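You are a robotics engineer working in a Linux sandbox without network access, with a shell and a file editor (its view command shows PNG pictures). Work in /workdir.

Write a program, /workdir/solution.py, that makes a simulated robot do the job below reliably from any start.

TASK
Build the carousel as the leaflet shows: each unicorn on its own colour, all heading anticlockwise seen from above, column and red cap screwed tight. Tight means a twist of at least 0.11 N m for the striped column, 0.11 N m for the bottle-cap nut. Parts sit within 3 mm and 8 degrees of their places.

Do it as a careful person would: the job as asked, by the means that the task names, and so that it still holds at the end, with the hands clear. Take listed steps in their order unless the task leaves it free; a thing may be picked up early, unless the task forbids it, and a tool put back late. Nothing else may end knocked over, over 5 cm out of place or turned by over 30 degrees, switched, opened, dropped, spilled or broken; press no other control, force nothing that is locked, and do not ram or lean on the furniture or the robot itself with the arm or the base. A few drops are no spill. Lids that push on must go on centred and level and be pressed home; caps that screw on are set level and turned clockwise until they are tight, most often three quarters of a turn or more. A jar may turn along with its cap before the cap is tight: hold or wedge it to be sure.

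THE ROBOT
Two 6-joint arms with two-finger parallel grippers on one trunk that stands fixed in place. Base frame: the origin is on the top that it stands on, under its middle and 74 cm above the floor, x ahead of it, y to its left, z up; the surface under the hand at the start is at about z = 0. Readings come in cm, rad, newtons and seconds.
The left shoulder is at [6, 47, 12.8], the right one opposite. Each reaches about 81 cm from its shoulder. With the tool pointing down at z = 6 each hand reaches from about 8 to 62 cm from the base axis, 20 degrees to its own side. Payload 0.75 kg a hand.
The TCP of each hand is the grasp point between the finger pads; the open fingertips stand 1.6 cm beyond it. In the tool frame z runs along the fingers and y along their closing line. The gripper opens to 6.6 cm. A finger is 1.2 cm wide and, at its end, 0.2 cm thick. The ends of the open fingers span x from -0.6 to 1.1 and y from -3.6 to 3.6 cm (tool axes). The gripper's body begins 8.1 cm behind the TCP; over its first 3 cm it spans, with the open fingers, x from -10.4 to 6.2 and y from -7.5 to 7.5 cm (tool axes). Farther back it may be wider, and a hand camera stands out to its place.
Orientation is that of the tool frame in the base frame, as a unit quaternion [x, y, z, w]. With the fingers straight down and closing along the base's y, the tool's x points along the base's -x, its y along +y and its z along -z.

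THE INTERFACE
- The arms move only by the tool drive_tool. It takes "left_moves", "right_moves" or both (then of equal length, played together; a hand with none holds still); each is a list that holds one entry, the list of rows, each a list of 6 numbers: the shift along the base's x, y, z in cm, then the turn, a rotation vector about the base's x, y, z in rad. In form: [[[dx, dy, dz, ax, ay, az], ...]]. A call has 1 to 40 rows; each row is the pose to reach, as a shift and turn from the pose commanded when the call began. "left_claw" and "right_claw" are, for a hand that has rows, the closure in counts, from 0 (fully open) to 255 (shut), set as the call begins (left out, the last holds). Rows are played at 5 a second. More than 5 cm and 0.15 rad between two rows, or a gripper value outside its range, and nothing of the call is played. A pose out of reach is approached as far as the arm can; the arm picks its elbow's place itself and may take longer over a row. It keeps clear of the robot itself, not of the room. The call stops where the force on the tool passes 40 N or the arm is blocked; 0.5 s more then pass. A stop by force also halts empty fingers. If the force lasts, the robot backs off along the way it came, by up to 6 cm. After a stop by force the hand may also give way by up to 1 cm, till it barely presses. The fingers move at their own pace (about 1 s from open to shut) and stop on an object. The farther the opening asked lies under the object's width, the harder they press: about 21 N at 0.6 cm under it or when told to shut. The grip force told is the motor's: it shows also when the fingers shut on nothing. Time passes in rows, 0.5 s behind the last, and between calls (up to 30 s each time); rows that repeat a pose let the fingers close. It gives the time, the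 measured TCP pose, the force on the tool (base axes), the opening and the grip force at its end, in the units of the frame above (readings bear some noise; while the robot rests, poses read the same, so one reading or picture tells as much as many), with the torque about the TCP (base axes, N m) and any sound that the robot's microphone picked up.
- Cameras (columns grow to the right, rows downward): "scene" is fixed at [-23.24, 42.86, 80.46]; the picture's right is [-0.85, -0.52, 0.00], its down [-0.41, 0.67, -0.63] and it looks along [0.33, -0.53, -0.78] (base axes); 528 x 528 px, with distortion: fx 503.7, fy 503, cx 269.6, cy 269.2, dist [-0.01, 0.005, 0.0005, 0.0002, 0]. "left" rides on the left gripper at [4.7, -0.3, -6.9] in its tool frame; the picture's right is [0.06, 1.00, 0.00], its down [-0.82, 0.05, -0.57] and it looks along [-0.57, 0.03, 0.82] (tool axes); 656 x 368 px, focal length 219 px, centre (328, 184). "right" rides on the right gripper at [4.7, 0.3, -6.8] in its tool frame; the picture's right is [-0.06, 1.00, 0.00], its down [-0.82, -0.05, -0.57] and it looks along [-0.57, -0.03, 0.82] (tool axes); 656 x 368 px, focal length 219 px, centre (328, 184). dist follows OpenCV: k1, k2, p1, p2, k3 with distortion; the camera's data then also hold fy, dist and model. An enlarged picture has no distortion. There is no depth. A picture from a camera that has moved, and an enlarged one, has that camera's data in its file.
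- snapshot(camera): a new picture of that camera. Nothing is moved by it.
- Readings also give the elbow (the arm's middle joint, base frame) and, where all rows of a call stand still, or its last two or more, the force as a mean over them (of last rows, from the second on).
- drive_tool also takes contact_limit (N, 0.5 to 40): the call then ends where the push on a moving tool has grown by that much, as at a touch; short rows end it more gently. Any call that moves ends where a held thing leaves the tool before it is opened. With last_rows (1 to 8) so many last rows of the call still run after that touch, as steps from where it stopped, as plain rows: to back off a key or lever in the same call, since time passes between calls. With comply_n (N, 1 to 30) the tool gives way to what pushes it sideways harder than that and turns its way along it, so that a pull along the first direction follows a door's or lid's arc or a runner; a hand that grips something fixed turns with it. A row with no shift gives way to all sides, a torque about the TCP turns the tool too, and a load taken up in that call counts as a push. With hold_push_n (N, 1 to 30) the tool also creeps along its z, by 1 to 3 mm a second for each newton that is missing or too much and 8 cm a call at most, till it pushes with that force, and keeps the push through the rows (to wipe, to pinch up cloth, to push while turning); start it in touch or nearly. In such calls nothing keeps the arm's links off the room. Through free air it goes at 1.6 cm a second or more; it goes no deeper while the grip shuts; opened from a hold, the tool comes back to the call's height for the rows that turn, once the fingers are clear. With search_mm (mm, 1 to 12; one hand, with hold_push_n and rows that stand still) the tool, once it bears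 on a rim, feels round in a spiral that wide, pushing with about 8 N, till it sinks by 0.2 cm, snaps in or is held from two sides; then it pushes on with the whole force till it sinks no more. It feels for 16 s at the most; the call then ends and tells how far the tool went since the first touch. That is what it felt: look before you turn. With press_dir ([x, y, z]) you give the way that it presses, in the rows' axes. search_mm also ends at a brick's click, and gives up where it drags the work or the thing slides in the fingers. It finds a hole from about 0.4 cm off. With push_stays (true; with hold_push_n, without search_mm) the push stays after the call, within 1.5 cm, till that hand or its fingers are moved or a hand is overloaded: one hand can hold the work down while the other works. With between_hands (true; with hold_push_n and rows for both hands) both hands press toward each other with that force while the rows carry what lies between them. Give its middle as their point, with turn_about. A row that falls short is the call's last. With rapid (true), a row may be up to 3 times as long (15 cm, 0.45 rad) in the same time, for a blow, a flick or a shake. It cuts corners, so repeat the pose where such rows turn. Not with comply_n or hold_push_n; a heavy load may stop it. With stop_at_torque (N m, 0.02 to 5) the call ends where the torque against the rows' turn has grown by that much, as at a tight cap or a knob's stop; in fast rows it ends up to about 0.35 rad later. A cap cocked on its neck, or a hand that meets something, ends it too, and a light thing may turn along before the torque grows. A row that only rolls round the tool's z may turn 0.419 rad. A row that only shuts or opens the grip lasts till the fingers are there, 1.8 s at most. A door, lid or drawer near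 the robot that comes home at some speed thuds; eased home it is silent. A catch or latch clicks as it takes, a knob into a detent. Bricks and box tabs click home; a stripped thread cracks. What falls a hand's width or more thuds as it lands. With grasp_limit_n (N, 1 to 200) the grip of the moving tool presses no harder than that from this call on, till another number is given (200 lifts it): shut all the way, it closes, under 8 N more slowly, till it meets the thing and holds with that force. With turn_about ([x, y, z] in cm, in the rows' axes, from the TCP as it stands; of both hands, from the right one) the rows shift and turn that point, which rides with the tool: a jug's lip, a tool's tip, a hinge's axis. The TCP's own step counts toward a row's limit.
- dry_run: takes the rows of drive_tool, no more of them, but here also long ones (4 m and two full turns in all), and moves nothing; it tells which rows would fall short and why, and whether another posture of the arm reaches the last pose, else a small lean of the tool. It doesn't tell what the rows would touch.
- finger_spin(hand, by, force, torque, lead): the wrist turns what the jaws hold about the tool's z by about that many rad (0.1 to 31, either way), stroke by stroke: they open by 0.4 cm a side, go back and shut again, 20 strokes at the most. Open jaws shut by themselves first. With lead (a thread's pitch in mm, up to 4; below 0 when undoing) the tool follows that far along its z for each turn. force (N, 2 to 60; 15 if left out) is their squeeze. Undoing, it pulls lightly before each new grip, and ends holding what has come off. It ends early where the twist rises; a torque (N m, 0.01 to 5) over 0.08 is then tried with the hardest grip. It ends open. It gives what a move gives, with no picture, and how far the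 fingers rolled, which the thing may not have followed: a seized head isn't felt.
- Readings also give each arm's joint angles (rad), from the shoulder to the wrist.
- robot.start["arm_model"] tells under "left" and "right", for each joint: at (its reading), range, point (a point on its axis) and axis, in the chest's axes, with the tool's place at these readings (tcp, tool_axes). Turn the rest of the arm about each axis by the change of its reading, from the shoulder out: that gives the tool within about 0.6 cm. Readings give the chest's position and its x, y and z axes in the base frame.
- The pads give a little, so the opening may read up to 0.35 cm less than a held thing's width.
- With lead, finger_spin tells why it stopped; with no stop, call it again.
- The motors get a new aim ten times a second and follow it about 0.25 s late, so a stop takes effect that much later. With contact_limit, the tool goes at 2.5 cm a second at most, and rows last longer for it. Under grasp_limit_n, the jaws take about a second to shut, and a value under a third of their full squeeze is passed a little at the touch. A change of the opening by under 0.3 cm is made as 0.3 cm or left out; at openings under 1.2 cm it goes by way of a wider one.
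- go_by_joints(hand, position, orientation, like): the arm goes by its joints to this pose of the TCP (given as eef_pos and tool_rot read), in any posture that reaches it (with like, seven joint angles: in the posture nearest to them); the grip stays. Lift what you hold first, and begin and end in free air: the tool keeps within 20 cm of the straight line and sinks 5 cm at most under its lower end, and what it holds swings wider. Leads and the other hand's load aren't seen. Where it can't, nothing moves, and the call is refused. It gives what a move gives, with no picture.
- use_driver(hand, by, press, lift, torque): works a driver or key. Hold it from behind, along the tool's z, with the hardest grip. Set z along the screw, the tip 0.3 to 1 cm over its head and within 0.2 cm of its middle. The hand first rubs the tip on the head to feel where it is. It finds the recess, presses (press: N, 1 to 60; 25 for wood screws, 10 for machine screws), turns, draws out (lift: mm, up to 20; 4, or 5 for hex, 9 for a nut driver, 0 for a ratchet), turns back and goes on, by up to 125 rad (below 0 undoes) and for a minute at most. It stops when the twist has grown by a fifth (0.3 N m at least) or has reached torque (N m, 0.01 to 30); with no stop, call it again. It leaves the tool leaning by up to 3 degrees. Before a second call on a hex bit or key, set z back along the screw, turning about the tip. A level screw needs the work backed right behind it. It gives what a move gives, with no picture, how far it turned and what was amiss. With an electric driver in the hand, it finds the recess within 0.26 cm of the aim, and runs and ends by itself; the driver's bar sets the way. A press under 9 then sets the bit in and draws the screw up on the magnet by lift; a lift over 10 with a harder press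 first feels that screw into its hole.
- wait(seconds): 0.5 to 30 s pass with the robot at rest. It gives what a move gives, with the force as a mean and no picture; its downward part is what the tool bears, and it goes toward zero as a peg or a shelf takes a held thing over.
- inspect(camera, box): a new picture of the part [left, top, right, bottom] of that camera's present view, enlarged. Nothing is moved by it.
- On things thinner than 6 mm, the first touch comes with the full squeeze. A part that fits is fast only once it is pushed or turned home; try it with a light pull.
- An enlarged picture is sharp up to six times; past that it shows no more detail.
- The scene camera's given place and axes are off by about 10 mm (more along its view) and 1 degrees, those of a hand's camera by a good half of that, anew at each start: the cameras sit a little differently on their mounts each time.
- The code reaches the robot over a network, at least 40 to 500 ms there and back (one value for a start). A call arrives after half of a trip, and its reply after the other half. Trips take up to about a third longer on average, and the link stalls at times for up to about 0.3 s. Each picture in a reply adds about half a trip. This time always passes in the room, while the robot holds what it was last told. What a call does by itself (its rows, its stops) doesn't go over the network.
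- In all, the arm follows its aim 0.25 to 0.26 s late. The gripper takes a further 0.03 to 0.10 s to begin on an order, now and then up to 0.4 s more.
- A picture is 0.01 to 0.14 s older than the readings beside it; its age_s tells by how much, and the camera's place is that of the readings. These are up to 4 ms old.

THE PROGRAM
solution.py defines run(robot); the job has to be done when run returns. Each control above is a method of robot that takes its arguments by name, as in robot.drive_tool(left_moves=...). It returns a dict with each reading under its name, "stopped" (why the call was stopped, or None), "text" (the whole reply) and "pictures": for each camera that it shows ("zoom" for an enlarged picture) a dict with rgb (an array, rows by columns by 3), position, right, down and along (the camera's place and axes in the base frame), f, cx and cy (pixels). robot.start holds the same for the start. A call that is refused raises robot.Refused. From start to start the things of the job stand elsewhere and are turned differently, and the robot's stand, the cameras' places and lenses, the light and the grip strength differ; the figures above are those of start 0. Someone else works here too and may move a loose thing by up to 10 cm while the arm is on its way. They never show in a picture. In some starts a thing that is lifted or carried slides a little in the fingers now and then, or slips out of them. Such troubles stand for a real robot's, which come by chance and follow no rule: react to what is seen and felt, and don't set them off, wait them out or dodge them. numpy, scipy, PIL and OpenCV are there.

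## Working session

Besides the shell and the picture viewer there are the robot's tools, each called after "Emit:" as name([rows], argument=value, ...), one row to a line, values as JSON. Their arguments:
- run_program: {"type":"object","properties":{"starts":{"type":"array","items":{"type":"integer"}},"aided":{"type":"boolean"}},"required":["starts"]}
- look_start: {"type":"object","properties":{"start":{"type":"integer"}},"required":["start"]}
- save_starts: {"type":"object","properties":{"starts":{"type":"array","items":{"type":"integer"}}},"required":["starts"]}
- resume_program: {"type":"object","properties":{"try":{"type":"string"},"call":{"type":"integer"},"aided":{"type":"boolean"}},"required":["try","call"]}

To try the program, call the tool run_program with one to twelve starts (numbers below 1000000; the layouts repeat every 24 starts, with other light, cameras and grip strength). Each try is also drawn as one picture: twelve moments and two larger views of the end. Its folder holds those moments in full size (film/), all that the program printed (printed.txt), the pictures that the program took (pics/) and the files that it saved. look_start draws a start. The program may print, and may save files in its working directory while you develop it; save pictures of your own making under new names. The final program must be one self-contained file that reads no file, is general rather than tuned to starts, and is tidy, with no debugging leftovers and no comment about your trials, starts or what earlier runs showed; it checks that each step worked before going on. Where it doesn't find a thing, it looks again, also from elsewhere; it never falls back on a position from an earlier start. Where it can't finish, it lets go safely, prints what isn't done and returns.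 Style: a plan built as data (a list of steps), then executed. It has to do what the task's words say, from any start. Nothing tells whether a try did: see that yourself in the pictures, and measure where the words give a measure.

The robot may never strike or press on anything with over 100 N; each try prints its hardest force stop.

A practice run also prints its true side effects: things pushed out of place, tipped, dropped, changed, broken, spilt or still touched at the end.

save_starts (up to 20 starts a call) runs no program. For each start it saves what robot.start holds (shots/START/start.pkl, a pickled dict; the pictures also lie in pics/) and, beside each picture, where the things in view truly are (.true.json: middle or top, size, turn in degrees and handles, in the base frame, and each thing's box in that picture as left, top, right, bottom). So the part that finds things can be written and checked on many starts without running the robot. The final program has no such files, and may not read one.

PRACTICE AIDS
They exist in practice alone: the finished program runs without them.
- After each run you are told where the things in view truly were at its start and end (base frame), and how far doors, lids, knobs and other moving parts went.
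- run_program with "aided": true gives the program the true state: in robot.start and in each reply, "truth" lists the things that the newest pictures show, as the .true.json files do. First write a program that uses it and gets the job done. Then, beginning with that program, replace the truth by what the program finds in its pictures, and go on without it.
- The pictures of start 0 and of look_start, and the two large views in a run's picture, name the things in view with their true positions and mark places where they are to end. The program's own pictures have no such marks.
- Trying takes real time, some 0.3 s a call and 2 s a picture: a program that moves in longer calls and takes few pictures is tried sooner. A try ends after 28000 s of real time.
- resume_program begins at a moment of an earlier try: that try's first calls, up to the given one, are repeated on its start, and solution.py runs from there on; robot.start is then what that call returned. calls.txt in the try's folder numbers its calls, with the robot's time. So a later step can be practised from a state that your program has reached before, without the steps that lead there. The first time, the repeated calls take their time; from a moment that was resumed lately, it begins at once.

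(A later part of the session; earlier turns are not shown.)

```bash
cd /workdir/s; cat c_parts.py d_arm.py
```

```text
# ---------------------------------------------------------------- the parts
# Each has its origin in the middle of its underside. level is where that lies in the finished carousel.

COLOURS = ['pink', 'yellow', 'green', 'blue', 'purple']  # the deck's fields, anticlockwise
STUD = .39
SLOT_RADIUS, SLOT_TOP = 5.45, 1.62


def rings(n, *sizes):
    return np.concatenate([ring(n) * radius + z * UP for radius, z in sizes])


def stud_outline(low, top, eye):
    end = circle(.29, top, 16, '!wood').facing(eye, -1, .2)
    return flanks(STUD, low + .3, top - .2, eye, 20, '!wood') + [end]


def bore_outline(top):
    return [circle(.44, top - .11, 20, darker=1), circle(.56, top, 20, 'wood', 'wood', weight=.3)]


class Part:
    """A round part made of upright cylinders: radius, bottom, top, and the place of the axis if it is off the middle."""
    name, solids, level, turns, lean = '', [], 0., [0], .03
    width, hold, pitches = 0., (0, 0, 0), [0]  # between the pads; the pad's point that meets the axis, and how high

    def __init__(self):
        self.T = None
        self.cylinders = [(solid + (0, 0))[:5] for solid in self.solids]
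        self.skin = np.concatenate([ring(int(7 + 4 * r)) * r + [x, y, z] for r, low, high, x, y in self.cylinders
                                    for z in np.linspace(low, high, int((high - low) / (1 + r / 2)) + 2)])

    @property
    def size(self):
        return np.ptp(self.skin, axis=0).max()

    @property
    def slack(self):
        """How far off a guess of its turn may be, about each of its axes."""
        return np.array([self.lean, self.lean, .3 if len(self.turns) > 1 else .001])

    @property
    def place(self):
        return self.T[:3, 3]

    def frame(self, margin=1.):
        """Points around the part, for a picture to take in."""
        return moved(self.T, self.skin + margin * np.sign(self.skin - self.skin.mean(0)))

    def grasps(self):
        """Tool poses, in the part's frame, for taking it."""
        x, z, height = self.hold
        return [hand_pose(height * UP, yaw, pitch) @ pose((-x, 0, -z)) for pitch in self.pitches for yaw in range(0, 360, 15)]

    def distance(self, X):
        """How far points lie outside the part."""
        sides = np.array([(norm(X[:, :2] - [x, y]) - r, np.maximum(low - X[:, 2], X[:, 2] - high))
                          for r, low, high, x, y in self.cylinders])
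        return (np.linalg.norm(sides.clip(0), axis=1) + sides.max(1).clip(None, 0)).min(0)

    def hides(self, X, eye, shrink=0.):
        """Whether the part stands between points and the eye."""
        way, hidden = eye - X, np.zeros(len(X), bool)
        rise = np.where(np.abs(way[:, 2]) < 1e-6, 1e-6, way[:, 2])
        for r, low, high, x, y in self.cylinders:
            enter, leave = np.sort([(low + shrink - X[:, 2]) / rise, (high - shrink - X[:, 2]) / rise], axis=0).clip(0, 1)
            off = X[:, :2] - [x, y]
            nearest = np.clip(-(off * way[:, :2]).sum(1) / (norm(way[:, :2]) ** 2 + 1e-9), enter, leave)
            hidden |= (leave > enter) & (norm(off + way[:, :2] * nearest[:, None]) < r - shrink)
        return hidden

    def outline(self, eye):
        edges = merged(self.edges(eye))
        hidden = self.hides(np.concatenate([edge.X for edge in edges]), eye, .12)
        for edge, gone in zip(edges, np.split(hidden, np.cumsum([len(edge.X) for edge in edges]))):
            edge.shown &= ~gone
        return edges


class Base(Part):
    name, solids = 'base', [(8, 0, 1.8), (7.7, 1.8, 2.2), (7.18, 2.2, 2.7), (6.9, 2.7, 3.03), (STUD + .15, 3.03, 7.6)]
    spots = [(rings(6, (3, 3), (6, 3)), 'wood', 1), (rings(16, (7.4, 2.2)), 'wood', 1), (rings(20, (9.2, 1.5)), '!wood', .85)]

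    def edges(self, eye):
        upper = rounded_rim(7.18, 3.03, .44, eye, 90, 'wood', '!wood')
        behind = upper.X + (upper.X - eye) * ((upper.X[:, 2] - 2.1) / (eye[2] - upper.X[:, 2]))[:, None]
        upper.shown &= norm(behind[:, :2]) > 8
        return [rounded_rim(8, 2.2, .445, eye, 90, 'wood', '!wood'), upper,
                circle(7.18, 2.2, 70, 'wood', 'wood', weight=.3).facing(eye, 1, .3),
                circle(STUD, 3.03, 12, '!wood', 'wood', weight=.5).facing(eye)] + stud_outline(3.03, 7.6, eye)

    def outline(self, eye):
        edges = self.edges(eye)
        for edge in edges[:3]:
            edge.shown &= ~self.hides(edge.X, eye, .12)
        return edges


class Spacer(Part):
    name, solids, level, lean = 'spacer', [(1.3, 0, 1.4)], 3.03, .3
    width, hold, pitches = 2.6, (.35, 1, .95), [0, 15, 30]
    spots = [(rings(6, (.2, 1.25)), 'hole', .9), (rings(10, (.95, 1.4)), 'wood', 1), (rings(10, (.95, 1.4)), '!hole', .9)]

    def edges(self, eye):
        return [circle(1.3, 1.4, 50, 'wood'), circle(1.3, 0, 50, 'wood', weight=.4).facing(eye, 1, .1),
                *flanks(1.3, .1, 1.3, eye, 8, 'wood'), *bore_outline(1.4)]


class Deck(Part):
    name, level, turns = 'deck', 4.43, range(0, 360, 15)
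    width, hold, pitches = 2.77, (.35, 1, 1.45), [0, 15]
    solids = [(6.9, 0, .46), (1.385, .46, 2)] + [(.95, .46, SLOT_TOP, *(SLOT_RADIUS * bearing(72 * k)[:2])) for k in range(5)]
    spots = [(np.array([r * bearing(72 * k + a) + .46 * UP for r in (2.8, 5.9) for a in (-22, 22)]), colour, 1)
             for k, colour in enumerate(COLOURS)]

    @staticmethod
    def slot(colour):
        """Where the unicorn of that colour stands on the deck."""
        return yawed(72 * COLOURS.index(colour)) @ yawed(90, (SLOT_RADIUS, 0, .46))

    def edges(self, eye):
        edges = [circle(6.9, .46, 70, 'white', '!white', weight=.3).facing(eye, -1), circle(1.385, 2, 40, 'wood'),
                 *bore_outline(2)]
        half = np.pi / 5 - .037
        for k, colour in enumerate(COLOURS):
            middle = 2 * np.pi * k / 5
            edges.append(circle(6.694, .46, 20, colour, '!' + colour, arc=(middle - .93 * half, middle + .93 * half)))
            for sign in (-1, 1):
                u = bearing(np.degrees(middle + sign * half))
                edges.append(line(2 * u + .46 * UP, 6.5 * u + .46 * UP, 14, sign * np.cross(UP, u), colour, '!' + colour))
                u, v = bearing(72 * k), bearing(72 * k + 90)
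                mouth = u * SLOT_RADIUS + SLOT_TOP * UP
                for out, along, n in ((.2 * u, .38 * v, 8), (.468 * v, .12 * u, 3)):
                    edges.append(line(mouth + sign * out - along, mouth + sign * out + along, n, sign * unit(out),
                                      'any', colour, darker=1))
        return edges


class Column(Part):
    name, solids, level = 'column', [(1.25, 0, 8.6), (STUD, 8.6, 12.4)], 6.43
    width, hold = 2.5, (0, 0, 7.6)
    side = np.outer(np.linspace(.8, 6.5, 13), UP)
    spots = [(side, 'purple', .6), (side, '!purple', .3), (rings(8, (.9, 8.6)), 'wood', .9),
             (rings(10, (2.4, 8.6)), '!purple', .85)]

    def edges(self, eye):
        return [circle(1.245, 8.6, 40, 'wood'), circle(1.245, 0, 40, 'wood', weight=.5).facing(eye, 1, .05),
                *flanks(1.255, .6, 8, eye, 40, 'purple white'), *stud_outline(8.6, 12.4, eye)]


class Canopy(Part):
    name, level = 'canopy', 13.
    width, hold, pitches = 2.7, (.35, 1, 4.15), [15, 25]
    solids = [(7.2, 0, .96), (5.2, .96, 1.7), (3.2, 1.7, 2.5), (1.348, 2.5, 4.8)]
    roof = np.r_[rings(17, (3.5, 2.4)), rings(23, (6.3, 1.3))]
    spots = [(roof, 'pink', .6), (roof, '!pink', .35), (roof, 'pink white', 1), (rings(6, (.95, 4.8)), 'wood', .9),
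             (rings(14, (8.3, .5)), '!pink', 1)]

    def edges(self, eye):
        return [circle(7.2, .96, 120, 'pink white', '!pink'), circle(1.348, 4.8, 40, 'wood'),
                circle(1.348, 3.19, 30, 'wood', 'pink white', weight=.5).facing(eye),
                *flanks(1.348, 3.4, 4.7, eye, 6, 'wood', '!wood'), *bore_outline(4.8)]


class Cap(Part):
    name, solids, level, lean = 'cap', [(1.5, 0, 1.4)], 17.8, .3
    width, hold, pitches = 3, (.3, 1, .95), [0, 15, 30]
    spots = [(rings(4, (.4, 1.4), (1.1, 1.4)), 'red', 1), (rings(10, (2.6, .7)), '!red', .9)]

    def edges(self, eye):
        return [rounded_rim(1.47, 1.4, .1, eye, 50, 'red', '!red'), circle(1.5, 0, 50, 'red', '!red').facing(eye),
                *flanks(1.5, .1, 1.2, eye, 8, 'red', '!red')]


class Unicorn(Part):
    """A flat figure on a stick, heading along its x."""
    turns, width = range(0, 360, 15), .36
    # Runs of its rim: paint, half the thickness, corners (x, z).
    rim = [('wood', .16, [(-.45, 3.3), (-.45, .12), (-.33, 0), (.33, 0), (.45, .12)]),
           ('coat', .18, [(.45, 3.3), (.71, 2.29), (.89, 2.2), (1.08, 2.29), (1.05, 3.31), (1.45, 3.17), (1.4, 2.41),
                          (1.58, 2.29), (1.78, 2.39), (1.88, 3.49), (1.42, 3.82), (1.49, 4.14), (1.43, 4.83), (1.6, 5.13),
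                          (2.2, 4.94), (2.41, 5.1), (2.39, 5.45)]),
           ('gold', .13, [(1.73, 5.98), (2.05, 7.08)]),
           ('coat', .18, [(1.49, 6.08), (1.15, 6.09), (.94, 6.53)]),
           ('white', .15, [(.93, 6.18), (.72, 6.05)]),
           ('coat', .18, [(-.02, 4.88), (-1.15, 4.85)]),
           ('white', .15, [(-1.41, 4.69), (-2.18, 4.59), (-2.39, 4.32), (-2.27, 3.32), (-2.14, 3.34), (-1.86, 4.08)]),
           ('coat', .18, [(-1.68, 4.16), (-1.65, 3.87), (-1.57, 3.65), (-2.14, 2.36), (-2.01, 2.18), (-1.77, 2.22),
                          (-1.02, 3.31)])]
    solids = [(.45, 0, 3.3), (.8, 2.2, 4.8, -1.6, 0), (.8, 3.3, 5.5), (.8, 2.2, 7.1, 1.6, 0)]

    def __init__(self, colour):
        super().__init__()
        self.colour, self.name = colour, f'{colour} unicorn'
        self.corners = np.array([(x, 0, z) for _, _, run in self.rim for x, z in run])
        self.sides = [(colour if paint == 'coat' else paint, half) for paint, half, run in self.rim for _ in run]
        self.skin = np.concatenate([self.corners + [0, y, 0] for y in (-.2, .2)])
        figure = np.ones((500, 500), np.uint8)
        cv2.fillPoly(figure, [np.round(self.corners[:, ::2] * 40 + [250, 100]).astype(np.int32)], 0)
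        self.outside = (cv2.distanceTransform(figure, cv2.DIST_L2, 5) - cv2.distanceTransform(1 - figure, cv2.DIST_L2, 5)) / 40
        body = [(-1.3, 4.2), (-.9, 3.7), (0, 3.6), (.9, 3.8), (1, 4.5), (1.2, 5.3), (1.9, 5.4), (-1.8, 2.6), (1.6, 2.9)]
        self.spots = [(np.array([(x, 0, z) for x, z in body]), colour, 1),
                      (np.array([(x, y, 6) for x in (-1.5, 0) for y in (-1.3, 1.3)] + [(-3.4, 0, 4), (3.4, 0, 4)]),
                       '!' + colour, .7),
                      (np.array([(1.7, 0, 6.2), (1.85, 0, 6.6)]), 'gold', .8)]

    def grasps(self):
        return [hand_pose((0, 0, 4.1), yaw, pitch) @ pose((-.35, 0, -.8)) for yaw in (0, 180) for pitch in (-30, 25, 35)]

    def off_rim(self, X):
        cell = X[..., ::2] * 40 + [250, 100]
        within = cell.clip(0, 499)
        return self.outside[within[..., 1].astype(int), within[..., 0].astype(int)] + norm(cell - within) / 40

    def distance(self, X):
        return np.hypot(self.off_rim(X).clip(0), (np.abs(X[:, 1]) - .2).clip(0))

    def hides(self, X, eye, shrink=0.):
        way = unit(eye - X)
        drift = np.where(np.abs(way[:, 1]) < 1e-4, 1e-4, way[:, 1])
        half = .2 - shrink / 1.6
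        enter, leave = np.sort([(-half - X[:, 1]) / drift, (half - X[:, 1]) / drift], axis=0).clip(0, norm(X) + 7)
        rays = X + way * np.linspace(enter, leave, 24)[..., None]
        return (leave > enter) & (self.off_rim(rays) < .05 - shrink).any(0)

    def edges(self, eye):
        near = np.array([0, np.sign(eye[1]) or 1, 0])
        ends = np.roll(self.corners, -1, 0)
        outs = unit(np.cross([0, 1, 0], ends - self.corners))
        seen = ((eye - self.corners) * outs).sum(1) > 0
        edges = []
        for k, (a, b, out, (paint, half)) in enumerate(zip(self.corners, ends, outs, self.sides)):
            paints = (paint, 'any' if paint in ('wood', 'white') else '!' + paint)
            a, b, n = .95 * a + .05 * b, .05 * a + .95 * b, int(norm(b - a) / .12) + 2
            if seen[k]:
                edges.append(line(a - half * near, b - half * near, n, -near, *paints))
            if seen[k] != (abs(eye[1]) > half):
                edges.append(line(a + half * near, b + half * near, n, near if seen[k] else out, *paints))
            corner, before = self.corners[k], self.sides[k - 1][0]
            if seen[k] and seen[k - 1] and before != paint:
                edges.append(line(corner - .08 * near, corner + .08 * near, 3, unit(a - b), paint, before))
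        return edges


class Trunk(Part):
    name, solids = 'trunk', [(5.7, 0, 8), (3.3, 8, 56), (9, 0, 16, 4, 47), (9, 0, 16, 4, -47)]


# ---------------------------------------------------------------- finding parts

def paint_scores(views, part, places, turn):
    """How much the pictures look like the part at each of these places, from 0 to 1."""
    total, count = np.zeros(len(places)), np.zeros(len(places))
    for view in views:
        score, shown = np.ones(len(places)), []
        spread = int(round(.2 * view.focal / max(view.T[2, 3], 12)))
        for points, paint, expected in part.spots:
            uv, wanted = view.project(places[:, None] + moved(turn, points)), paint[0] != '!'
            sees, match = view.sees(uv), view.paint(paint, spread * wanted)[view.pixels(uv)]
            score *= np.minimum((match * sees).sum(1) / np.maximum(sees.sum(1), 1) / expected, 1.05)
            shown.append(sees.mean(1))
        weight = (np.min(shown, axis=0) > .3) * np.mean(shown, axis=0) ** 2
        total += score * weight
        count += weight
    return total / (count + .4)


def candidates(views, part, low, high, others=(), most=3):
    """The likeliest upright poses of a part between two corners and clear of other parts, best first, with scores."""
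    step = np.clip(part.size / 14, .3, 1.)
    places = np.stack(np.meshgrid(*[np.arange(a, b + .01, step) for a, b in zip(low, high)]), -1).reshape(-1, 3)
    points, paint, _ = part.spots[0]
    if part.size < 13:
        middle = places + points.mean(0) * UP
        places = places[sum(view.paint(paint, 6)[view.pixels(view.project(middle))] for view in views) > .3]
    for other in others:
        places = places[other.distance(moved(inv(other.T), places + .3 * UP)) > .8]
    if not len(places):
        return []
    scores = np.array([paint_scores(views, part, places, yawed(turn)) for turn in part.turns])
    found = []
    while len(found) < most and scores.max() > .08:
        turn, k = np.unravel_index(scores.argmax(), scores.shape)
        found.append((scores[turn, k], yawed(part.turns[turn], places[k])))
        scores[:, norm(places - places[k]) < part.size / 2] = 0
    return found


# ---------------------------------------------------------------- the arms

JOINTS = [0, 1, 3, 4, 5, 6]
OPEN = 6.6
TIP = 1.6  # the fingertips, beyond the grasp point


def finger_outline(opening):
    """The edges of both fingers that the hand's camera sees, in the tool frame."""
    edges = []
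    for sign in (-1, 1):
        near, far, root, back, heel = (np.array([x, sign * (y + opening / 2), z]) for x, y, z in (
            (.99, -.005, 1.61), (.031, -.018, 1.594), (-1.549, .426, -2.7), (.989, .193, 1.61), (1.557, 1.432, -1.2)))
        edges += [line(.9 * near + .1 * far, .1 * near + .9 * far, 14, (0, -sign, 0), 'black', 'lit', darker=1),
                  line(.97 * far + .03 * root, root, 40, (0, -sign, 0), 'black', 'lit', darker=1),
                  line(.97 * back + .03 * heel, heel, 40, (1, 0, 0), 'black', 'lit', darker=1)]
    return edges


def cover_fingers(view, opening):
    """Masks the fingers in a view from their own hand, given in the tool frame."""
    corners = np.array([(.99, 0, 1.61), (.03, 0, 1.59), (-2.7, .75, -5.8), (-2.7, 20, -5.8), (1.8, 40, -2.3),
                        (1.8, 1.9, -2.3), (.99, .19, 1.61)]) + [0, opening / 2, 0]
    for sign in (-1, 1):
        uv = np.round(view.project(corners * [1, sign, 1])).clip(-30000, 30000).astype(np.int32)
        cv2.fillPoly(view.covered, [uv], 1)
        cv2.polylines(view.covered, [uv], True, 1, 5)


# The hand's convex pieces, each between two rectangles (x, x, y, y, z): finger, its root, rail, camera, motor, wrist.
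HAND = np.array([((0, 1, 0, .2, TIP), (-2.7, 2.8, 0, 3.2, -6)), ((-2.7, 2.8, 0, 3.2, -6), (-2.7, 2.8, 0, 3.2, -8)),
                 ((-2.7, 2.7, -7.5, 7.5, -8.1), (-3.5, 3.5, -7.5, 7.5, -12)),
                 ((3.2, 6.2, -2.2, 2.2, -6.5), (3.2, 6.5, -2.2, 2.2, -11)),
                 ((-10.4, -3.5, -2.5, 2.5, -9), (-10.4, -3.5, -2.5, 2.5, -15)),
                 ((-3.5, 3.5, -3.5, 3.5, -12), (-3.5, 3.5, -3.5, 3.5, -23))])


def hand_pieces(opening):
    """Points that fill each piece of the hand."""
    pieces = [np.array([(x, y, z) for x0, x1, y0, y1, z in np.linspace(*piece, 4)
                        for x in (x0, (x0 + x1) / 2, x1) for y in (y0, (y0 + y1) / 2, y1)]) for piece in HAND]
    return [(piece + [0, opening / 2, 0]) * [1, sign, 1] for piece in pieces[:2] for sign in (-1, 1)] + pieces[2:]


def hand_distance(X, opening):
    """How far points, given in the tool frame, lie from the hand."""
    x, y, z = X[:, 0], np.abs(X[:, 1]) - opening / 2 * (np.arange(len(HAND)) < 2)[:, None], X[:, 2]
    front, back = HAND.transpose(1, 2, 0)[..., None]
    x0, x1, y0, y1, z0 = front + (back - front) * ramp(z, front[4], back[4])
    return np.sqrt(((x - x.clip(x0, x1)) ** 2 + (y - y.clip(y0, y1)) ** 2 + (z - z0) ** 2).min(0))


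class Arm:
    """One arm with its camera. Its poses are the true ones, as far as the flaws of its joints are known."""

    def __init__(self, robot, readings, side):
        self.robot, self.readings, self.side = robot, readings, side
        model = robot.start['arm_model'][side]
        chest = pose(readings['chest position'], np.transpose(readings['chest axes']))
        self.zero, self.limits = np.array(model['at'])[JOINTS], np.array(model['range'])[JOINTS]
        self.limits[3:5] = [-1.9, 1.9], [.3, self.limits[4, 1]]
        self.pivots = moved(chest, model['point'])[JOINTS]
        self.axes = unit(np.array(model['axis'])[JOINTS] @ chest[:3, :3].T)
        self.home = chest @ pose(model['tcp'], Rotation.from_matrix(np.transpose(model['tool_axes'])).as_matrix())
        self.shoulder = self.pivots[1]
        self.flaws = np.zeros(12)  # each joint's offset, then its sag under load
        self.lens = View(robot.start['pictures'][side]).moved(inv(self.chain(self.q)[0]))  # in the tool frame
        self.sign = np.sign(self.shoulder[1])
        self.tint = np.ones(3, np.float32)  # the camera's colour cast
        self.aim, self.trim = self.q, np.zeros(6)  # the joints' command, and how far off it they were found to rest
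        self.load, self.grip = None, None  # the part in the hand, and its pose in the tool frame

    def reading(self, name):
        return np.array(self.readings[f'{self.side}_{name}'])

    def call(self, control, **arguments):
        reply = getattr(self.robot, control)(**arguments)
        self.readings.update({key: value for key, value in reply.items() if key != 'pictures'})
        if self.load:
            self.load.T = self.tool @ self.grip
        return reply

    def chain(self, q):
        """The tool's pose and Jacobian of a flawless arm."""
        T, pivots, axes = np.eye(4), np.zeros((6, 3)), np.zeros((6, 3))
        for i in range(6):
            pivots[i], axes[i] = moved(T, self.pivots[i]), T[:3, :3] @ self.axes[i]
            R = cv2.Rodrigues(axes[i] * (q[i] - self.zero[i]))[0]
            T = pose(pivots[i] - R @ pivots[i], R) @ T
        T = T @ self.home
        return T, np.r_[np.cross(axes, T[:3, 3] - pivots).T, axes.T]

    def bend(self, q):
        """By how much the joints stand off their readings."""
        T, J = self.chain(q)
        load = J.T @ np.r_[-UP, np.cross(T[:3, :3] @ [-1, 0, -12], -UP)] / 40
        return self.flaws[:6] + self.flaws[6:] * load

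    def tool_at(self, q):
        return self.chain(q + self.bend(q))[0]

    @property
    def q(self):
        q = self.reading('joint angles')[JOINTS]
        T, J = self.chain(q)
        return q + np.linalg.lstsq(J[:3], self.reading('eef_pos') - T[:3, 3], rcond=.05)[0]

    @property
    def tool(self):
        return self.tool_at(self.q)

    @property
    def opening(self):
        return float(self.reading('opening'))

    def solve(self, T, near=None):
        """The joint readings that put the tool at T, or None if it is out of reach."""
        wrist = moved(T, [0, 0, -norm(self.home[:3, 3] - self.pivots[4])]) - self.shoulder
        if norm(wrist) > norm(self.pivots[2] - self.shoulder) + norm(self.pivots[4] - self.pivots[2]) - .4:
            return None
        if near is None:
            was = self.pivots[4] - self.shoulder
            swing = wrap(np.arctan2(wrist[1], wrist[0]) - np.arctan2(was[1], was[0])) * self.axes[0, 2]
            q = np.array([self.zero[0] + swing, norm(wrist) / 30 - 1.5, 3.6 - norm(wrist) / 22, 0, 1.5, 0])
            q[5] = rotvec(inv(self.chain(q)[0]) @ T)[2] * np.sign(self.axes[5] @ self.home[:3, 2])
        else:
            q = near + self.bend(near)
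        weights = np.repeat([1, 20], 3)
        for _ in range(40):
            there, J = self.chain(q)
            miss, J = gap_to(there, T) * weights, J * weights[:, None]
            if norm(miss) < .003:
                q = q - self.bend(q - self.bend(q))
                q = wrap(q) if near is None else q
                return q if (q > self.limits[:, 0] + .03).all() and (q < self.limits[:, 1] - .03).all() else None
            step = np.linalg.solve(J.T @ J + .3 * np.eye(6), J.T @ miss)
            q += step * min(1, .4 / np.abs(step).max())
        return None

    def ease(self, q):
        """A mark for a posture: 0 for a comfortable one, less for one that is stretched or twisted."""
        return -float(3 * ramp(q[2], .7, .2) + ramp(abs(q[5]), .5, 3) + ramp(abs(q[3]), .5, 1.8) + 2 * ramp(q[4], .7, .3))

    def straight(self, q, T, pace=1.):
        """Joint readings along the straight way from q to T, or None."""
        start, path = self.tool_at(q), []
        gap = gap_to(start, T)
        n = int(max(norm(gap[:3]) / pace, norm(gap[3:]) / .1)) + 1
        for i in range(n):
            q = self.solve(between(start, T, (i + 1) / n), q)
            if q is None:
                return None
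            path.append(q)
        return path

    def swing(self, a, b):
        """Joint readings along the way by the joints from a to b."""
        poses = [self.chain(q)[0] for q in np.linspace(a, b, 9)]
        gaps = np.array([gap_to(A, B) for A, B in zip(poses, poses[1:])])
        n = int(8 * max(norm(gaps[:, :3]).max() / 3.5, norm(gaps[:, 3:]).max() / .115)) + 1
        return list(np.linspace(a, b, n + 1)[1:])

    def droop(self, q):
        """By how much the joints rest off their command, and the half width of their friction."""
        sag = np.array([0, .0155 + .016 * q[1], .0065, 0, 0, 0])
        return sag + self.trim, np.array([.003, .006 + .6 * sag[1], .007, .003, .005, .004])

    def anchor(self):
        """Gives the arm a known command that leaves it where it is."""
        self.aim = self.q - self.droop(self.q)[0]
        T = self.chain(self.aim)[0]
        try:
            self.call('go_by_joints', hand=self.side, position=T[:3, 3].tolist(), like=self.reading('joint angles').tolist(),
                      orientation=Rotation.from_matrix(T[:3, :3]).as_quat().tolist())
        except self.robot.Refused:
            pass

    def command(self, aims, opening=None, **options):
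        """Plays a list of joint commands. Tells why it was stopped, if it was."""
        if opening is not None:
            options[f'{self.side}_claw'] = int(round(255 * (1 - min(opening, OPEN) / OPEN)))
        for first in range(0, len(aims), 24):
            start, batch = self.chain(self.aim)[0], aims[first:first + 24]
            rows = [gap_to(start, self.chain(aim)[0]).tolist() for aim in batch]
            stopped, self.aim = self.call('drive_tool', **{f'{self.side}_moves': [rows]}, **options)['stopped'], batch[-1]
            if stopped:
                self.anchor()
                return stopped

    def play(self, path, **options):
        """Moves along a list of joint readings, with the joints' sag and friction made up for."""
        path = [self.q, *path, path[-1]]
        steps = np.diff(path[:-1], axis=0)
        aims = []
        for q, step in zip(path, [steps[0], *steps, steps[-1]]):
            sag, friction = self.droop(q)
            aims.append(q - sag + .9 * friction * np.clip(step / (.2 * np.abs(step[:5]).max() + .0003), -1, 1))
        return self.command(aims + [path[-1] - sag], **options)

    def slide(self, T, pace=1., **options):
        path = self.straight(self.q, T, pace)
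        if path is None:
            raise Trouble(f'the {self.side} hand cannot reach that far')
        return self.play(path, **options)

    def set_opening(self, opening, **options):
        self.command([self.aim] * (6 if abs(opening - self.opening) > 2.5 else 4), opening, **options)

    def settle(self, T, within=.05, point=(0, 0, 0)):
        """Comes to rest with this point of the tool frame where the pose T has it. Gives how far off it stays."""
        if norm(gap_to(self.tool, T) * np.repeat([1, 15], 3)) > .5:
            self.slide(T, .7)
        goal, push = self.solve(T, self.q), np.zeros(6)
        if goal is None:
            raise Trouble(f'the {self.side} hand cannot reach that far')
        for attempt in range(12):
            q, tool = self.q, self.tool
            off, J = moved(T, point) - moved(tool, point), self.chain(q)[1]
            J = J[:3] + np.cross(J[3:].T, tool[:3, :3] @ point).T
            miss = (goal - q) * (np.abs(goal - q) > .003) * [0, 0, 0, 1, 1, 1] * (attempt < 4)
            if norm(off * [1, 1, .3]) < within and not miss.any():
                break
            miss[:3] = np.linalg.solve(J[:, :3], off - J @ miss)
            miss *= np.abs(miss) * norm(J.T * [1, 1, .3]) + (np.arange(6) > 2) > within / 3
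            wanted = .7 * self.droop(q)[1] * np.sign(miss)
            if self.command([self.aim + .8 * miss + wanted - push] * 2):
                return 9
            push = wanted
        if push.any():
            self.command([self.aim - push])
        self.trim += self.q - self.aim - self.droop(self.q)[0]
        return norm((moved(T, point) - moved(self.tool, point))[:2])

    def aimed(self, point, yaw, elevation, distance, off=20):
        """The tool pose from which the camera looks down at a point, off degrees beside the fingers' direction."""
        T, slope = hand_pose((0, 0, 0), yaw, 90 - elevation - off), np.radians(elevation)
        eye = point - distance * (bearing(yaw) * np.cos(slope) - UP * np.sin(slope))
        return shifted(T, eye - moved(T, self.lens.T[:3, 3]))

    def heading(self, point):
        """The yaw of the way from the shoulder to a point."""
        return np.degrees(np.arctan2(point[1] - self.shoulder[1], point[0] - self.shoulder[0]))

    def body(self):
        """Points on the hand and the forearm."""
        tool = self.tool
        forearm = np.linspace(moved(tool, [0, 0, -20]), self.reading('elbow'), 10)
        return np.concatenate([moved(tool, piece) for piece in hand_pieces(self.opening)]
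                              + [forearm + 3 * way for way in np.r_[np.eye(3), -np.eye(3)]])

    def picture(self, box=None):
        """A picture whose camera pose is given in the tool frame, as mounted by design."""
        if box is None:
            view = View(self.call('snapshot', camera=self.side)['pictures'][self.side])
        else:
            view = View(self.call('inspect', camera=self.side, box=[int(round(b)) for b in box])['pictures']['zoom'])
        return view.moved(inv(self.chain(self.q)[0]))

    def find_mount(self):
        """Works out from the fingers' outlines how the camera really sits on the hand."""
        self.set_opening(OPEN)
        self.lens = self.picture()
        middle = self.lens.project([0, 0, 0])
        shots = [(self.lens, self.opening)]
        for opening in (4.5, 2.5):
            self.set_opening(opening)
            shots.append((self.picture(np.r_[middle - [131, 74], middle + [131, 74]]), self.opening))
        fits = [Fit([self.lens], lambda eye: finger_outline(shots[0][1]), pose((x, y, z)), (.5, .01))
                for x in (-.7, 0, .7) for y in (-.7, 0, .7) for z in (-.4, .4)]
        best = max(fits, key=lambda fit: fit.support)
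        x = np.r_[best.T[:3, 3], rotvec(best.T)]
        for reach in (4, 2):
            finds = [find_edges(view, finger_outline(opening), pose(x[:3], x[3:]), reach)[0] for view, opening in shots]

            def misses(x):
                return np.concatenate([x / np.repeat([.45, .01], 3)] + [
                    ((uv - view.project(moved(pose(x[:3], x[3:]), X))) * normal).sum(1) / .4
                    for (view, _), (X, uv, normal, _) in zip(shots, finds)])
            x = least_squares(misses, x, loss='soft_l1').x
        self.lens = self.lens.moved(inv(pose(x[:3], x[3:])))
        return best.share

    def look(self, at=None):
        """A view in the base frame with the fingers masked, enlarged to the points given."""
        tool, box = self.tool, None
        if at is not None:
            size = np.array(self.lens.covered.shape[::-1])
            uv = self.lens.project(moved(inv(tool), at)).clip(0, size)
            span = np.maximum(uv.max(0) - uv.min(0), size / 5)
            span = size * (span / size).max()
            corner = ((uv.max(0) + uv.min(0) - span) / 2).clip(0, size - span)
            box = np.r_[corner, corner + span] if span[0] < .9 * size[0] else None
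        view = self.picture(box)
        view.T, view.image = self.lens.T, view.image / self.tint
        cover_fingers(view, self.opening)
        view.arm, view.q = self, self.q
        return view.moved(tool)
```

```bash
cd /workdir/s; cat e_cell.py f_job.py
```

```text
# ---------------------------------------------------------------- the table and the ways about it

BOARD = .6  # the top of the boards that the parts lie on


class Cell:
    """Both arms, and what is known of the parts on the table."""

    def __init__(self, robot):
        readings = dict(robot.start)
        self.arms = [Arm(robot, readings, side) for side in ('left', 'right')]
        self.base, self.deck, self.canopy, self.column = Base(), Deck(), Canopy(), Column()
        self.unicorns, self.cap, self.spacer = [Unicorn(colour) for colour in COLOURS], Cap(), Spacer()
        self.parts = [self.base, self.deck, self.canopy, self.column, *self.unicorns, self.cap, self.spacer]
        self.fixtures = [Trunk()]
        self.fixtures[0].T = pose()
        self.built = [self.base]

    def other(self, arm):
        return self.arms[arm is self.arms[0]]

    def known(self, *but):
        return [part for part in self.parts + self.fixtures if part.T is not None and part not in but]

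    def gauge(self, arm, opening=None, skip=(), floor=True):
        """A function that tells how far the hand and its load keep from all else at a tool pose."""
        opening = arm.opening if opening is None else opening
        cloud = np.concatenate([moved(part.T, part.skin) for part in self.known(arm.load, *skip)] + [self.other(arm).body()])
        own = np.concatenate(hand_pieces(opening) + ([moved(arm.grip, arm.load.skin)] if arm.load else []))
        ground = -9 if not floor else BOARD + (12.4 if self.column.T is None else 1.5)

        def room(T):
            near, X = moved(inv(T), cloud[norm(cloud - moved(T, [0, 0, -7])) < 20]), moved(T, own)
            leaflet = np.maximum(30 + X[:, 2] / 3 - X[:, 0], X[:, 2] - 27.5).min()
            gaps = [4, X[:, 2].min() - ground, leaflet if leaflet > 1 else np.exp((leaflet - 1) / 6)]
            if len(near):
                gaps.append(hand_distance(near, opening).min())
                gaps += [arm.load.distance(moved(inv(arm.grip), near)).min()] if arm.load else []
            return min(gaps)
        return room

    def rest_pose(self, arm):
        return hand_pose((19, 28 * arm.sign, 24), -70 * arm.sign)

    def travel(self, arm, T):
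        """Takes the hand to T by a way that keeps clear of everything."""
        start, goal, room = arm.q, arm.solve(T), self.gauge(arm)
        if goal is None:
            raise Trouble(f'the {arm.side} hand cannot reach that far')
        ends = [(arm.tool, start), (T, goal)]
        lifts = [[(rise, arm.solve(shifted(end, rise * way), q)) for rise in (0, 4, 8, 13)
                  for way in [UP, unit(arm.shoulder * [1, 1, 0] - end[:3, 3] * [1, 1, 0]) + .5 * UP][:1 + (rise > 0)]]
                 for end, q in ends]
        routes = [(a + b + extra, [start, p, *via, q, goal]) for a, p in lifts[0] for b, q in lifts[1]
                  if p is not None and q is not None for extra, via in ((0, []), (15, [arm.solve(self.rest_pose(arm))]))]
        at_ends, best = [(end[:3, 3], room(end)) for end, _ in ends], (.3, None)
        for _, stops in sorted(routes, key=lambda route: route[0]):
            path, worst = [q for a, b in zip(stops, stops[1:]) if norm(a - b) > .01 for q in arm.swing(a, b)] or [goal], 9
            for q in path:
                there = arm.tool_at(q)
                wanted = min(2.5, *(.8 * gap + .25 * norm(there[:3, 3] - end) for end, gap in at_ends))
                worst = min(worst, (room(there) + .01) / (max(wanted, 0) + .01))
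                if worst < best[0]:
                    break
            best = max(best, (worst, path), key=lambda choice: choice[0])
            if worst >= 1:
                break
        if best[1] is None:
            raise Trouble(f'there is no free way for the {arm.side} hand')
        arm.trim *= 0
        if arm.play(best[1]) or norm(gap_to(arm.tool, T)[:3]) > 3.5:
            raise Trouble(f'the {arm.side} hand was held up on its way')

    def rest(self, arm):
        if norm(gap_to(arm.tool, self.rest_pose(arm))) > 3:
            self.travel(arm, self.rest_pose(arm))

    def free(self, arm, poses, gap=1.5):
        """Those of the tool poses that the hand can take."""
        room = self.gauge(arm)
        return (T for T in poses if room(T) > gap and arm.solve(T) is not None)

    # ------------------------------------------------------------ seeing

    def look(self, arm, at=None):
        """A view with the other hand masked as well."""
        view, other = arm.look(at), self.other(arm)
        for piece in hand_pieces(other.opening):
            view.cover(moved(other.tool, piece))
        return view

    def outline(self, parts, T):
        """The outline of these parts in the frame T, without what other parts hide, as a function of the eye."""
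        bodies = [(part, inv(T) @ part.T) for part in self.known()]

        def outline(eye):
            edges = []
            for part, local in bodies:
                if part in parts:
                    own = merged([edge.moved(local) for edge in part.outline(moved(inv(local), eye))])
                    X = np.concatenate([edge.X for edge in own])
                    hidden = np.any([other.hides(moved(inv(L), X), moved(inv(L), eye), .04)
                                     for other, L in bodies if other is not part], axis=0)
                    for edge, gone in zip(own, np.split(hidden, np.cumsum([len(edge.X) for edge in own]))):
                        edge.shown &= ~gone
                    edges += own
            return edges
        return outline

    def search(self, views, part, low, high):
        """The best pose of a loose part between two corners of the table, and how well the views bear it out."""
        others = [other for other in self.known(part) if other.size > 13]
        best, was = (0, 0, None), part.T
        for score, guess in candidates(views, part, (*low, BOARD - .1), (*high, BOARD), others):
            part.T = guess
            outline = self.outline([part], guess)
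            near = [view for view in views if view.sees(view.project(part.frame(0))).mean() > .4]
            if near and score > .5 * best[1]:
                starts = [guess @ yawed(turn) for turn in ((-12, 0, 12) if part in self.unicorns else (0,))]
                T = max((Fit(near, outline, start, (.7, part.slack), .7) for start in starts), key=lambda fit: fit.merit).T
                fits = [Fit([view], outline, T, (.2, .02), .3) for view in near]
                share = sum(fit.support for fit in fits) / (sum(fit.sought for fit in fits) + 10)
                best = max(best, (share, score, T), key=lambda found: found[0] ** 2 * found[1])
        part.T = was
        return best

    def find_base(self, view):
        """The fit of the base in a view whose pose may be well off, or None."""
        guesses = [T for _, T in candidates([view], self.base, (8, -16, 0), (32, 16, 0), most=2)]
        fits = [Fit([view], self.base.outline, shifted(T, way), (2, (.08, .08, .001)), 1.5)
                for T in guesses for way in (0 * UP, 1.5 * UP, -1.5 * UP)]
        return max((fit for fit in fits if fit.share > .6), key=lambda fit: fit.merit, default=None)

    def calibrate(self):
        """Finds the base, and each arm's flaws from how the base's look changes with the posture."""
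        sightings = []
        for arm in self.arms:
            arm.anchor()
            self.rest(arm)
        for arm in self.arms:
            arm.find_mount()
            arm.set_opening(OPEN)
            for turn, elevation, distance in ((0, 60, 28), (0, 45, 38), (50, 58, 24), (0, 82, 21), (-55, 60, 24), (-130, 88, 24),
                                              (110, 80, 26), (0, 55, 26)):
                middle = 2 * UP + (self.base.place if sightings else [19, 0, 0])
                poses = [arm.aimed(middle, arm.heading(middle) + arm.sign * turn, elevation, distance + more) for more in (0, 4, 8)]
                for T in self.free(arm, poses):
                    self.travel(arm, T)
                    view = self.look(arm, self.base.frame(3) if sightings else None)
                    fit = self.find_base(view)
                    if fit:
                        sightings.append((arm, view.q, inv(arm.tool_at(view.q)) @ fit.T))
                        self.adjust(sightings)
                        table = view.project(moved(fit.T, rings(60, (9.3, 0), (10, 0))))
                        table = view.image[view.pixels(table)][view.sees(table)]
                        arm.tint *= np.median(table / (table.mean(1, keepdims=True) + 1e-3), axis=0) ** .7
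                    break
            self.rest(arm)
        return sightings

    def adjust(self, sightings):
        """Sets the flaws with which all sightings show one base flat on the table. Gives how far off each one is."""
        def misses(x):
            for arm, flaws in zip(self.arms, x[:24].reshape(2, 12)):
                arm.flaws = flaws
            seen = [arm.tool_at(q) @ T for arm, q, T in sightings]
            return np.concatenate([np.r_[(T[:3, 3] - [*x[24:], 0]) / .1, T[:2, 2] / .005] for T in seen] + [x[:24] / .03])
        arm, q, T = sightings[-1]
        x = least_squares(misses, np.r_[self.arms[0].flaws, self.arms[1].flaws, moved(arm.tool_at(q), T[:3, 3])[:2]],
                          x_scale=np.repeat([.03, 1], [24, 2]), ftol=1e-3, loss='soft_l1', f_scale=1.5).x
        self.base.T = pose([*x[24:], 0])
        return norm(misses(x)[:-24].reshape(-1, 5))

    def views_of(self, arm, middle, radius, ways):
        """Views of a patch of the table from these directions: yaw, elevation and distance."""
        views = []
        for yaw, elevation, distance in ways:
            poses = [arm.aimed(np.r_[middle[:2], 3], yaw, elevation + steeper, distance + more, 20)
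                     for more in (0, 4, 8) for steeper in (0, 12)]
            for T in self.free(arm, poses):
                self.travel(arm, T)
                views.append(self.look(arm, np.r_[middle[:2], 3] + ring(8) * radius))
                break
        return views

    def survey(self):
        """Finds the loose parts."""
        sides = []
        for arm in self.arms:
            sides.append([view for x, y, yaw, elevation in ((12, 22, -90, 68), (10, 25, -175, 60), (12, 26, 90, 75), (18, 24, -5, 60))
                          for view in self.views_of(arm, (x, y * arm.sign), 18, [(yaw * arm.sign, elevation, 33)])])
            self.rest(arm)
        for part in self.parts[1:]:
            found = [(*self.search(views, part, (-8, 24 * arm.sign - 20), (40, 24 * arm.sign + 20)), arm, views)
                     for arm, views in zip(self.arms, sides)]
            share, score, part.T, arm, views = max(found, key=lambda f: f[0] ** 2 * f[1])
            if share < .35 and part.T is not None:
                views += self.views_of(arm, part.place, 8, [(arm.heading(part.place) + turn, 55, 24) for turn in (-70, 0, 70)])
                share, score, part.T = self.search(views, part, part.place[:2] - 10, part.place[:2] + 10)
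            if share < .3:
                raise Trouble(f'the {part.name} is nowhere to be seen')


# ---------------------------------------------------------------- taking and placing

class Job(Cell):
    """The moves that build the carousel."""

    def seat(self, part):
        """Where the part belongs."""
        if part in self.unicorns:
            return self.deck.T @ self.deck.slot(part.colour)
        return self.base.T @ pose(part.level * UP)

    def entry(self, part):
        """How far above its seat the part begins to engage."""
        if part in self.unicorns:
            return SLOT_TOP - .46
        return (7.6 if part.level < 7.6 else self.column.level + 12.4) - part.level

    def settings(self, arm, part, grip):
        """The part's poses at its seat that the hand can serve with this grip, each with a mark for how well."""
        held, arm.load, arm.grip = (arm.load, arm.grip), part, grip
        room = self.gauge(arm, part.width + 1.2, [self.base, self.spacer, self.deck][:2 + (part is not self.spacer)], False)
        arm.load, arm.grip = held
        seat, marks = self.seat(part), []
        for T in [seat] if part in self.unicorns else [seat @ yawed(yaw) for yaw in range(0, 360, 15)]:
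            tool = T @ inv(grip)
            q = arm.solve(raised(tool, self.entry(part) + 1.5))
            if q is not None and arm.solve(tool, q) is not None:
                marks.append((arm.ease(q) + min(self.hand_room(arm, tool, part.width + 1.2, part), 2), T))
        return sorted(marks, key=lambda mark: -mark[0])

    def hand_room(self, arm, T, opening, part):
        held, arm.load = arm.load, None
        room = self.gauge(arm, opening, [part], False)(T)
        arm.load = held
        return room

    def choose_grasp(self, arm, part):
        """The best tool pose for taking the part, in the part's frame."""
        room, best = self.gauge(arm, part.width + 1.6, [part], False), (-9, None)
        setting = {}
        for grasp in part.grasps():
            T = part.T @ grasp
            gap = min(room(T), room(raised(T, 3)))
            q = arm.solve(T) if gap > .15 and min(gap, 1.5) > best[0] - 2 else None
            if q is not None:
                key = tuple(np.round(grasp[2, :3], 2)) + (round(yaw_of(grasp @ pose(turn=(0, np.pi, 0)))),) * (part in self.unicorns)
                if key not in setting:
                    setting[key] = max([mark for mark, _ in self.settings(arm, part, inv(grasp))], default=-9)
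                mark = 2 * min(gap, 1.5) + arm.ease(q) + setting[key] - tilt_of(T @ pose(turn=(0, np.pi, 0))) / 60
                best = max(best, (mark, grasp), key=lambda choice: choice[0])
        if best[1] is None:
            raise Trouble(f'the {arm.side} hand cannot get at the {part.name}')
        return best[1]

    def refit(self, arm, part, reach=.7):
        """Looks at a part that should be near where it is believed to be. Tells whether it is."""
        view = self.look(arm, part.frame(reach + .5))
        fit = Fit([view], self.outline([part], part.T), part.T, ((reach, reach, .25), part.slack), reach)
        if fit.share > .5 and fit.support > 12:
            part.T = fit.T
            return True
        return False

    def pick(self, arm, part):
        grasp = self.choose_grasp(arm, part)
        arm.set_opening(min(part.width + 2.4, OPEN) if part in self.unicorns else OPEN)
        top = part.skin[:, 2].max() - grasp[2, 3] + TIP
        self.travel(arm, raised(part.T @ grasp, max(top, 3) + 3))
        if not self.refit(arm, part):
            raise Trouble(f'the {part.name} is not where it was')
        arm.set_opening(part.width + 1.6)
        arm.settle(raised(part.T @ grasp, 2.5))
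        if not self.refit(arm, part, .4):
            raise Trouble(f'the {part.name} is not where it was')
        arm.settle(raised(part.T @ grasp, 1.5))
        arm.slide(part.T @ grasp, .4)
        arm.set_opening(0)
        if abs(arm.opening + .1 - part.width) > .35:
            raise Trouble(f'the fingers missed the {part.name}')
        arm.load, arm.grip = part, inv(arm.tool) @ part.T
        arm.grip[1, 3] = 0
        arm.slide(raised(arm.tool, 2.5), .5)
        self.check_load(arm)
        arm.slide(raised(arm.tool, 3), 1.5)

    def check_load(self, arm):
        """Sees with the hand's own camera how its load sits in the fingers."""
        part, fits, pad = arm.load, [], pose((.35, 0, 1))
        view = self.look(arm, part.frame(1)).moved(inv(arm.tool))
        for angle in np.radians([0, -8, 8, -18, 18, -30, 30]):
            guess = pad @ pose(turn=(0, angle, 0)) @ inv(pad) @ arm.grip
            fits.append(Fit([view], self.outline([part], part.T), guess, (.3, (.06, .06, part.slack[2] / 5)), .6))
            if fits[0].share > .7:
                break
        best = max(fits, key=lambda fit: fit.merit)
        if best.share < .4:
            raise Trouble(f'the {part.name} is not in the hand as it should be')
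        arm.grip = best.T
        part.T = arm.tool @ arm.grip

    def watch(self, arm, points, across, elevations):
        """Puts a hand where its camera sees these points, looking as nearly along the line across as it can."""
        middle, choices = points.mean(0), []
        for yaw in arm.heading(middle) + np.arange(-105, 106, 15):
            for elevation in elevations:
                for distance in (19, 23, 27):
                    poses = [arm.aimed(middle, yaw, elevation, distance, off) for off in (15, 30, 42)]
                    eye = moved(poses[0], arm.lens.T[:3, 3])
                    hidden = np.any([part.hides(moved(inv(part.T), points), moved(inv(part.T), eye), .12)
                                     for part in self.known()], axis=0).mean()
                    mark = min(abs(bearing(yaw) @ across), .9) - 3 * hidden - distance / 50 - abs(elevation - elevations[0]) / 100
                    choices += [(mark - k / 20, T) for k, T in enumerate(poses)]
        for T in self.free(arm, (T for _, T in sorted(choices, key=lambda choice: -choice[0])), 3):
            return self.travel(arm, T)
        raise Trouble(f'the {arm.side} hand finds no place to watch from')

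    def register(self, view, parts, at):
        """The move that takes these parts of the carousel to where the view shows them, or None."""
        slack = (.5, (.012, .012, .03 if self.deck in parts else .001))
        fit = Fit([view], self.outline(parts, at), at, slack, .7)
        return fit.T @ inv(at) if fit.share > .5 and fit.support > 20 else None

    def shift_built(self, move):
        for part in self.built:
            part.T = move @ part.T

    def measure(self, arm, watcher, marks):
        """Sees with both hands how the held part stands to the marks, which are parts of the carousel."""
        part = arm.load
        scene = np.concatenate([mark.frame(.3) for mark in marks] + [part.frame(.5)])
        at, views = raised(self.seat(part), self.entry(part)), []
        if part.size < 13 or part is self.column:
            view = self.look(arm, scene)
            move = self.register(view, marks, at)
            if move is not None:
                self.shift_built(move)
                at = move @ at
                views.append(view.moved(inv(arm.tool)))
        view = self.look(watcher, scene)
        move = self.register(view, marks, at)
        if move is None:
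            raise Trouble('the carousel is not where it was')
        views.append(view.moved(inv(arm.tool) @ inv(move)))
        part.T = arm.tool @ arm.grip
        fit = Fit(views, self.outline([part], part.T), arm.grip, (.4, (.05, .05, part.slack[2] / 5)), .7)
        if fit.share < .4:
            raise Trouble(f'the {part.name} is not in the hand as it should be')
        arm.grip = fit.T
        part.T = arm.tool @ arm.grip

    def line_up(self, arm, watcher, marks, turn, height, within):
        """Brings the held part to that height straight above its seat."""
        part = arm.load
        for _ in range(5):
            self.measure(arm, watcher, marks)
            goal = raised(self.seat(part) @ turn, height)
            miss = gap_to(part.T, goal)
            good = norm(miss[:2]) < .25 and norm(miss[3:5]) < .03 and abs(miss[2]) < .5
            arm.settle(goal @ inv(arm.grip), within)
            if good:
                return
        raise Trouble(f'the {part.name} cannot be lined up')

    def bring(self, arm, part, marks):
        """Carries the held part over its seat and lines it up. Gives its turn there."""
        watcher = self.other(arm)
        self.rest(watcher)
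        settings = self.settings(arm, part, arm.grip)
        if not settings:
            raise Trouble(f'the {arm.side} hand cannot bring the {part.name} to its place')
        turn = inv(self.seat(part)) @ settings[0][1]
        hover = raised(settings[0][1], self.entry(part) + 1.5)
        self.travel(arm, hover @ inv(arm.grip))
        self.check_load(arm)
        arm.settle(raised(hover, -.5) @ inv(arm.grip), .3)
        points = moved(hover, np.outer([-1.6, -1, -.5, 0] if part.size < 13 else [-5.5, -5], UP))
        self.watch(watcher, points, arm.tool[:3, 1], (22, 14, 30))
        self.line_up(arm, watcher, marks, turn, self.entry(part) + .7, .06)
        return turn

    def release(self, arm):
        part = arm.load
        arm.load = None
        arm.set_opening(part.width + 1.6)
        arm.slide(raised(arm.tool, 3.5), 1)
```

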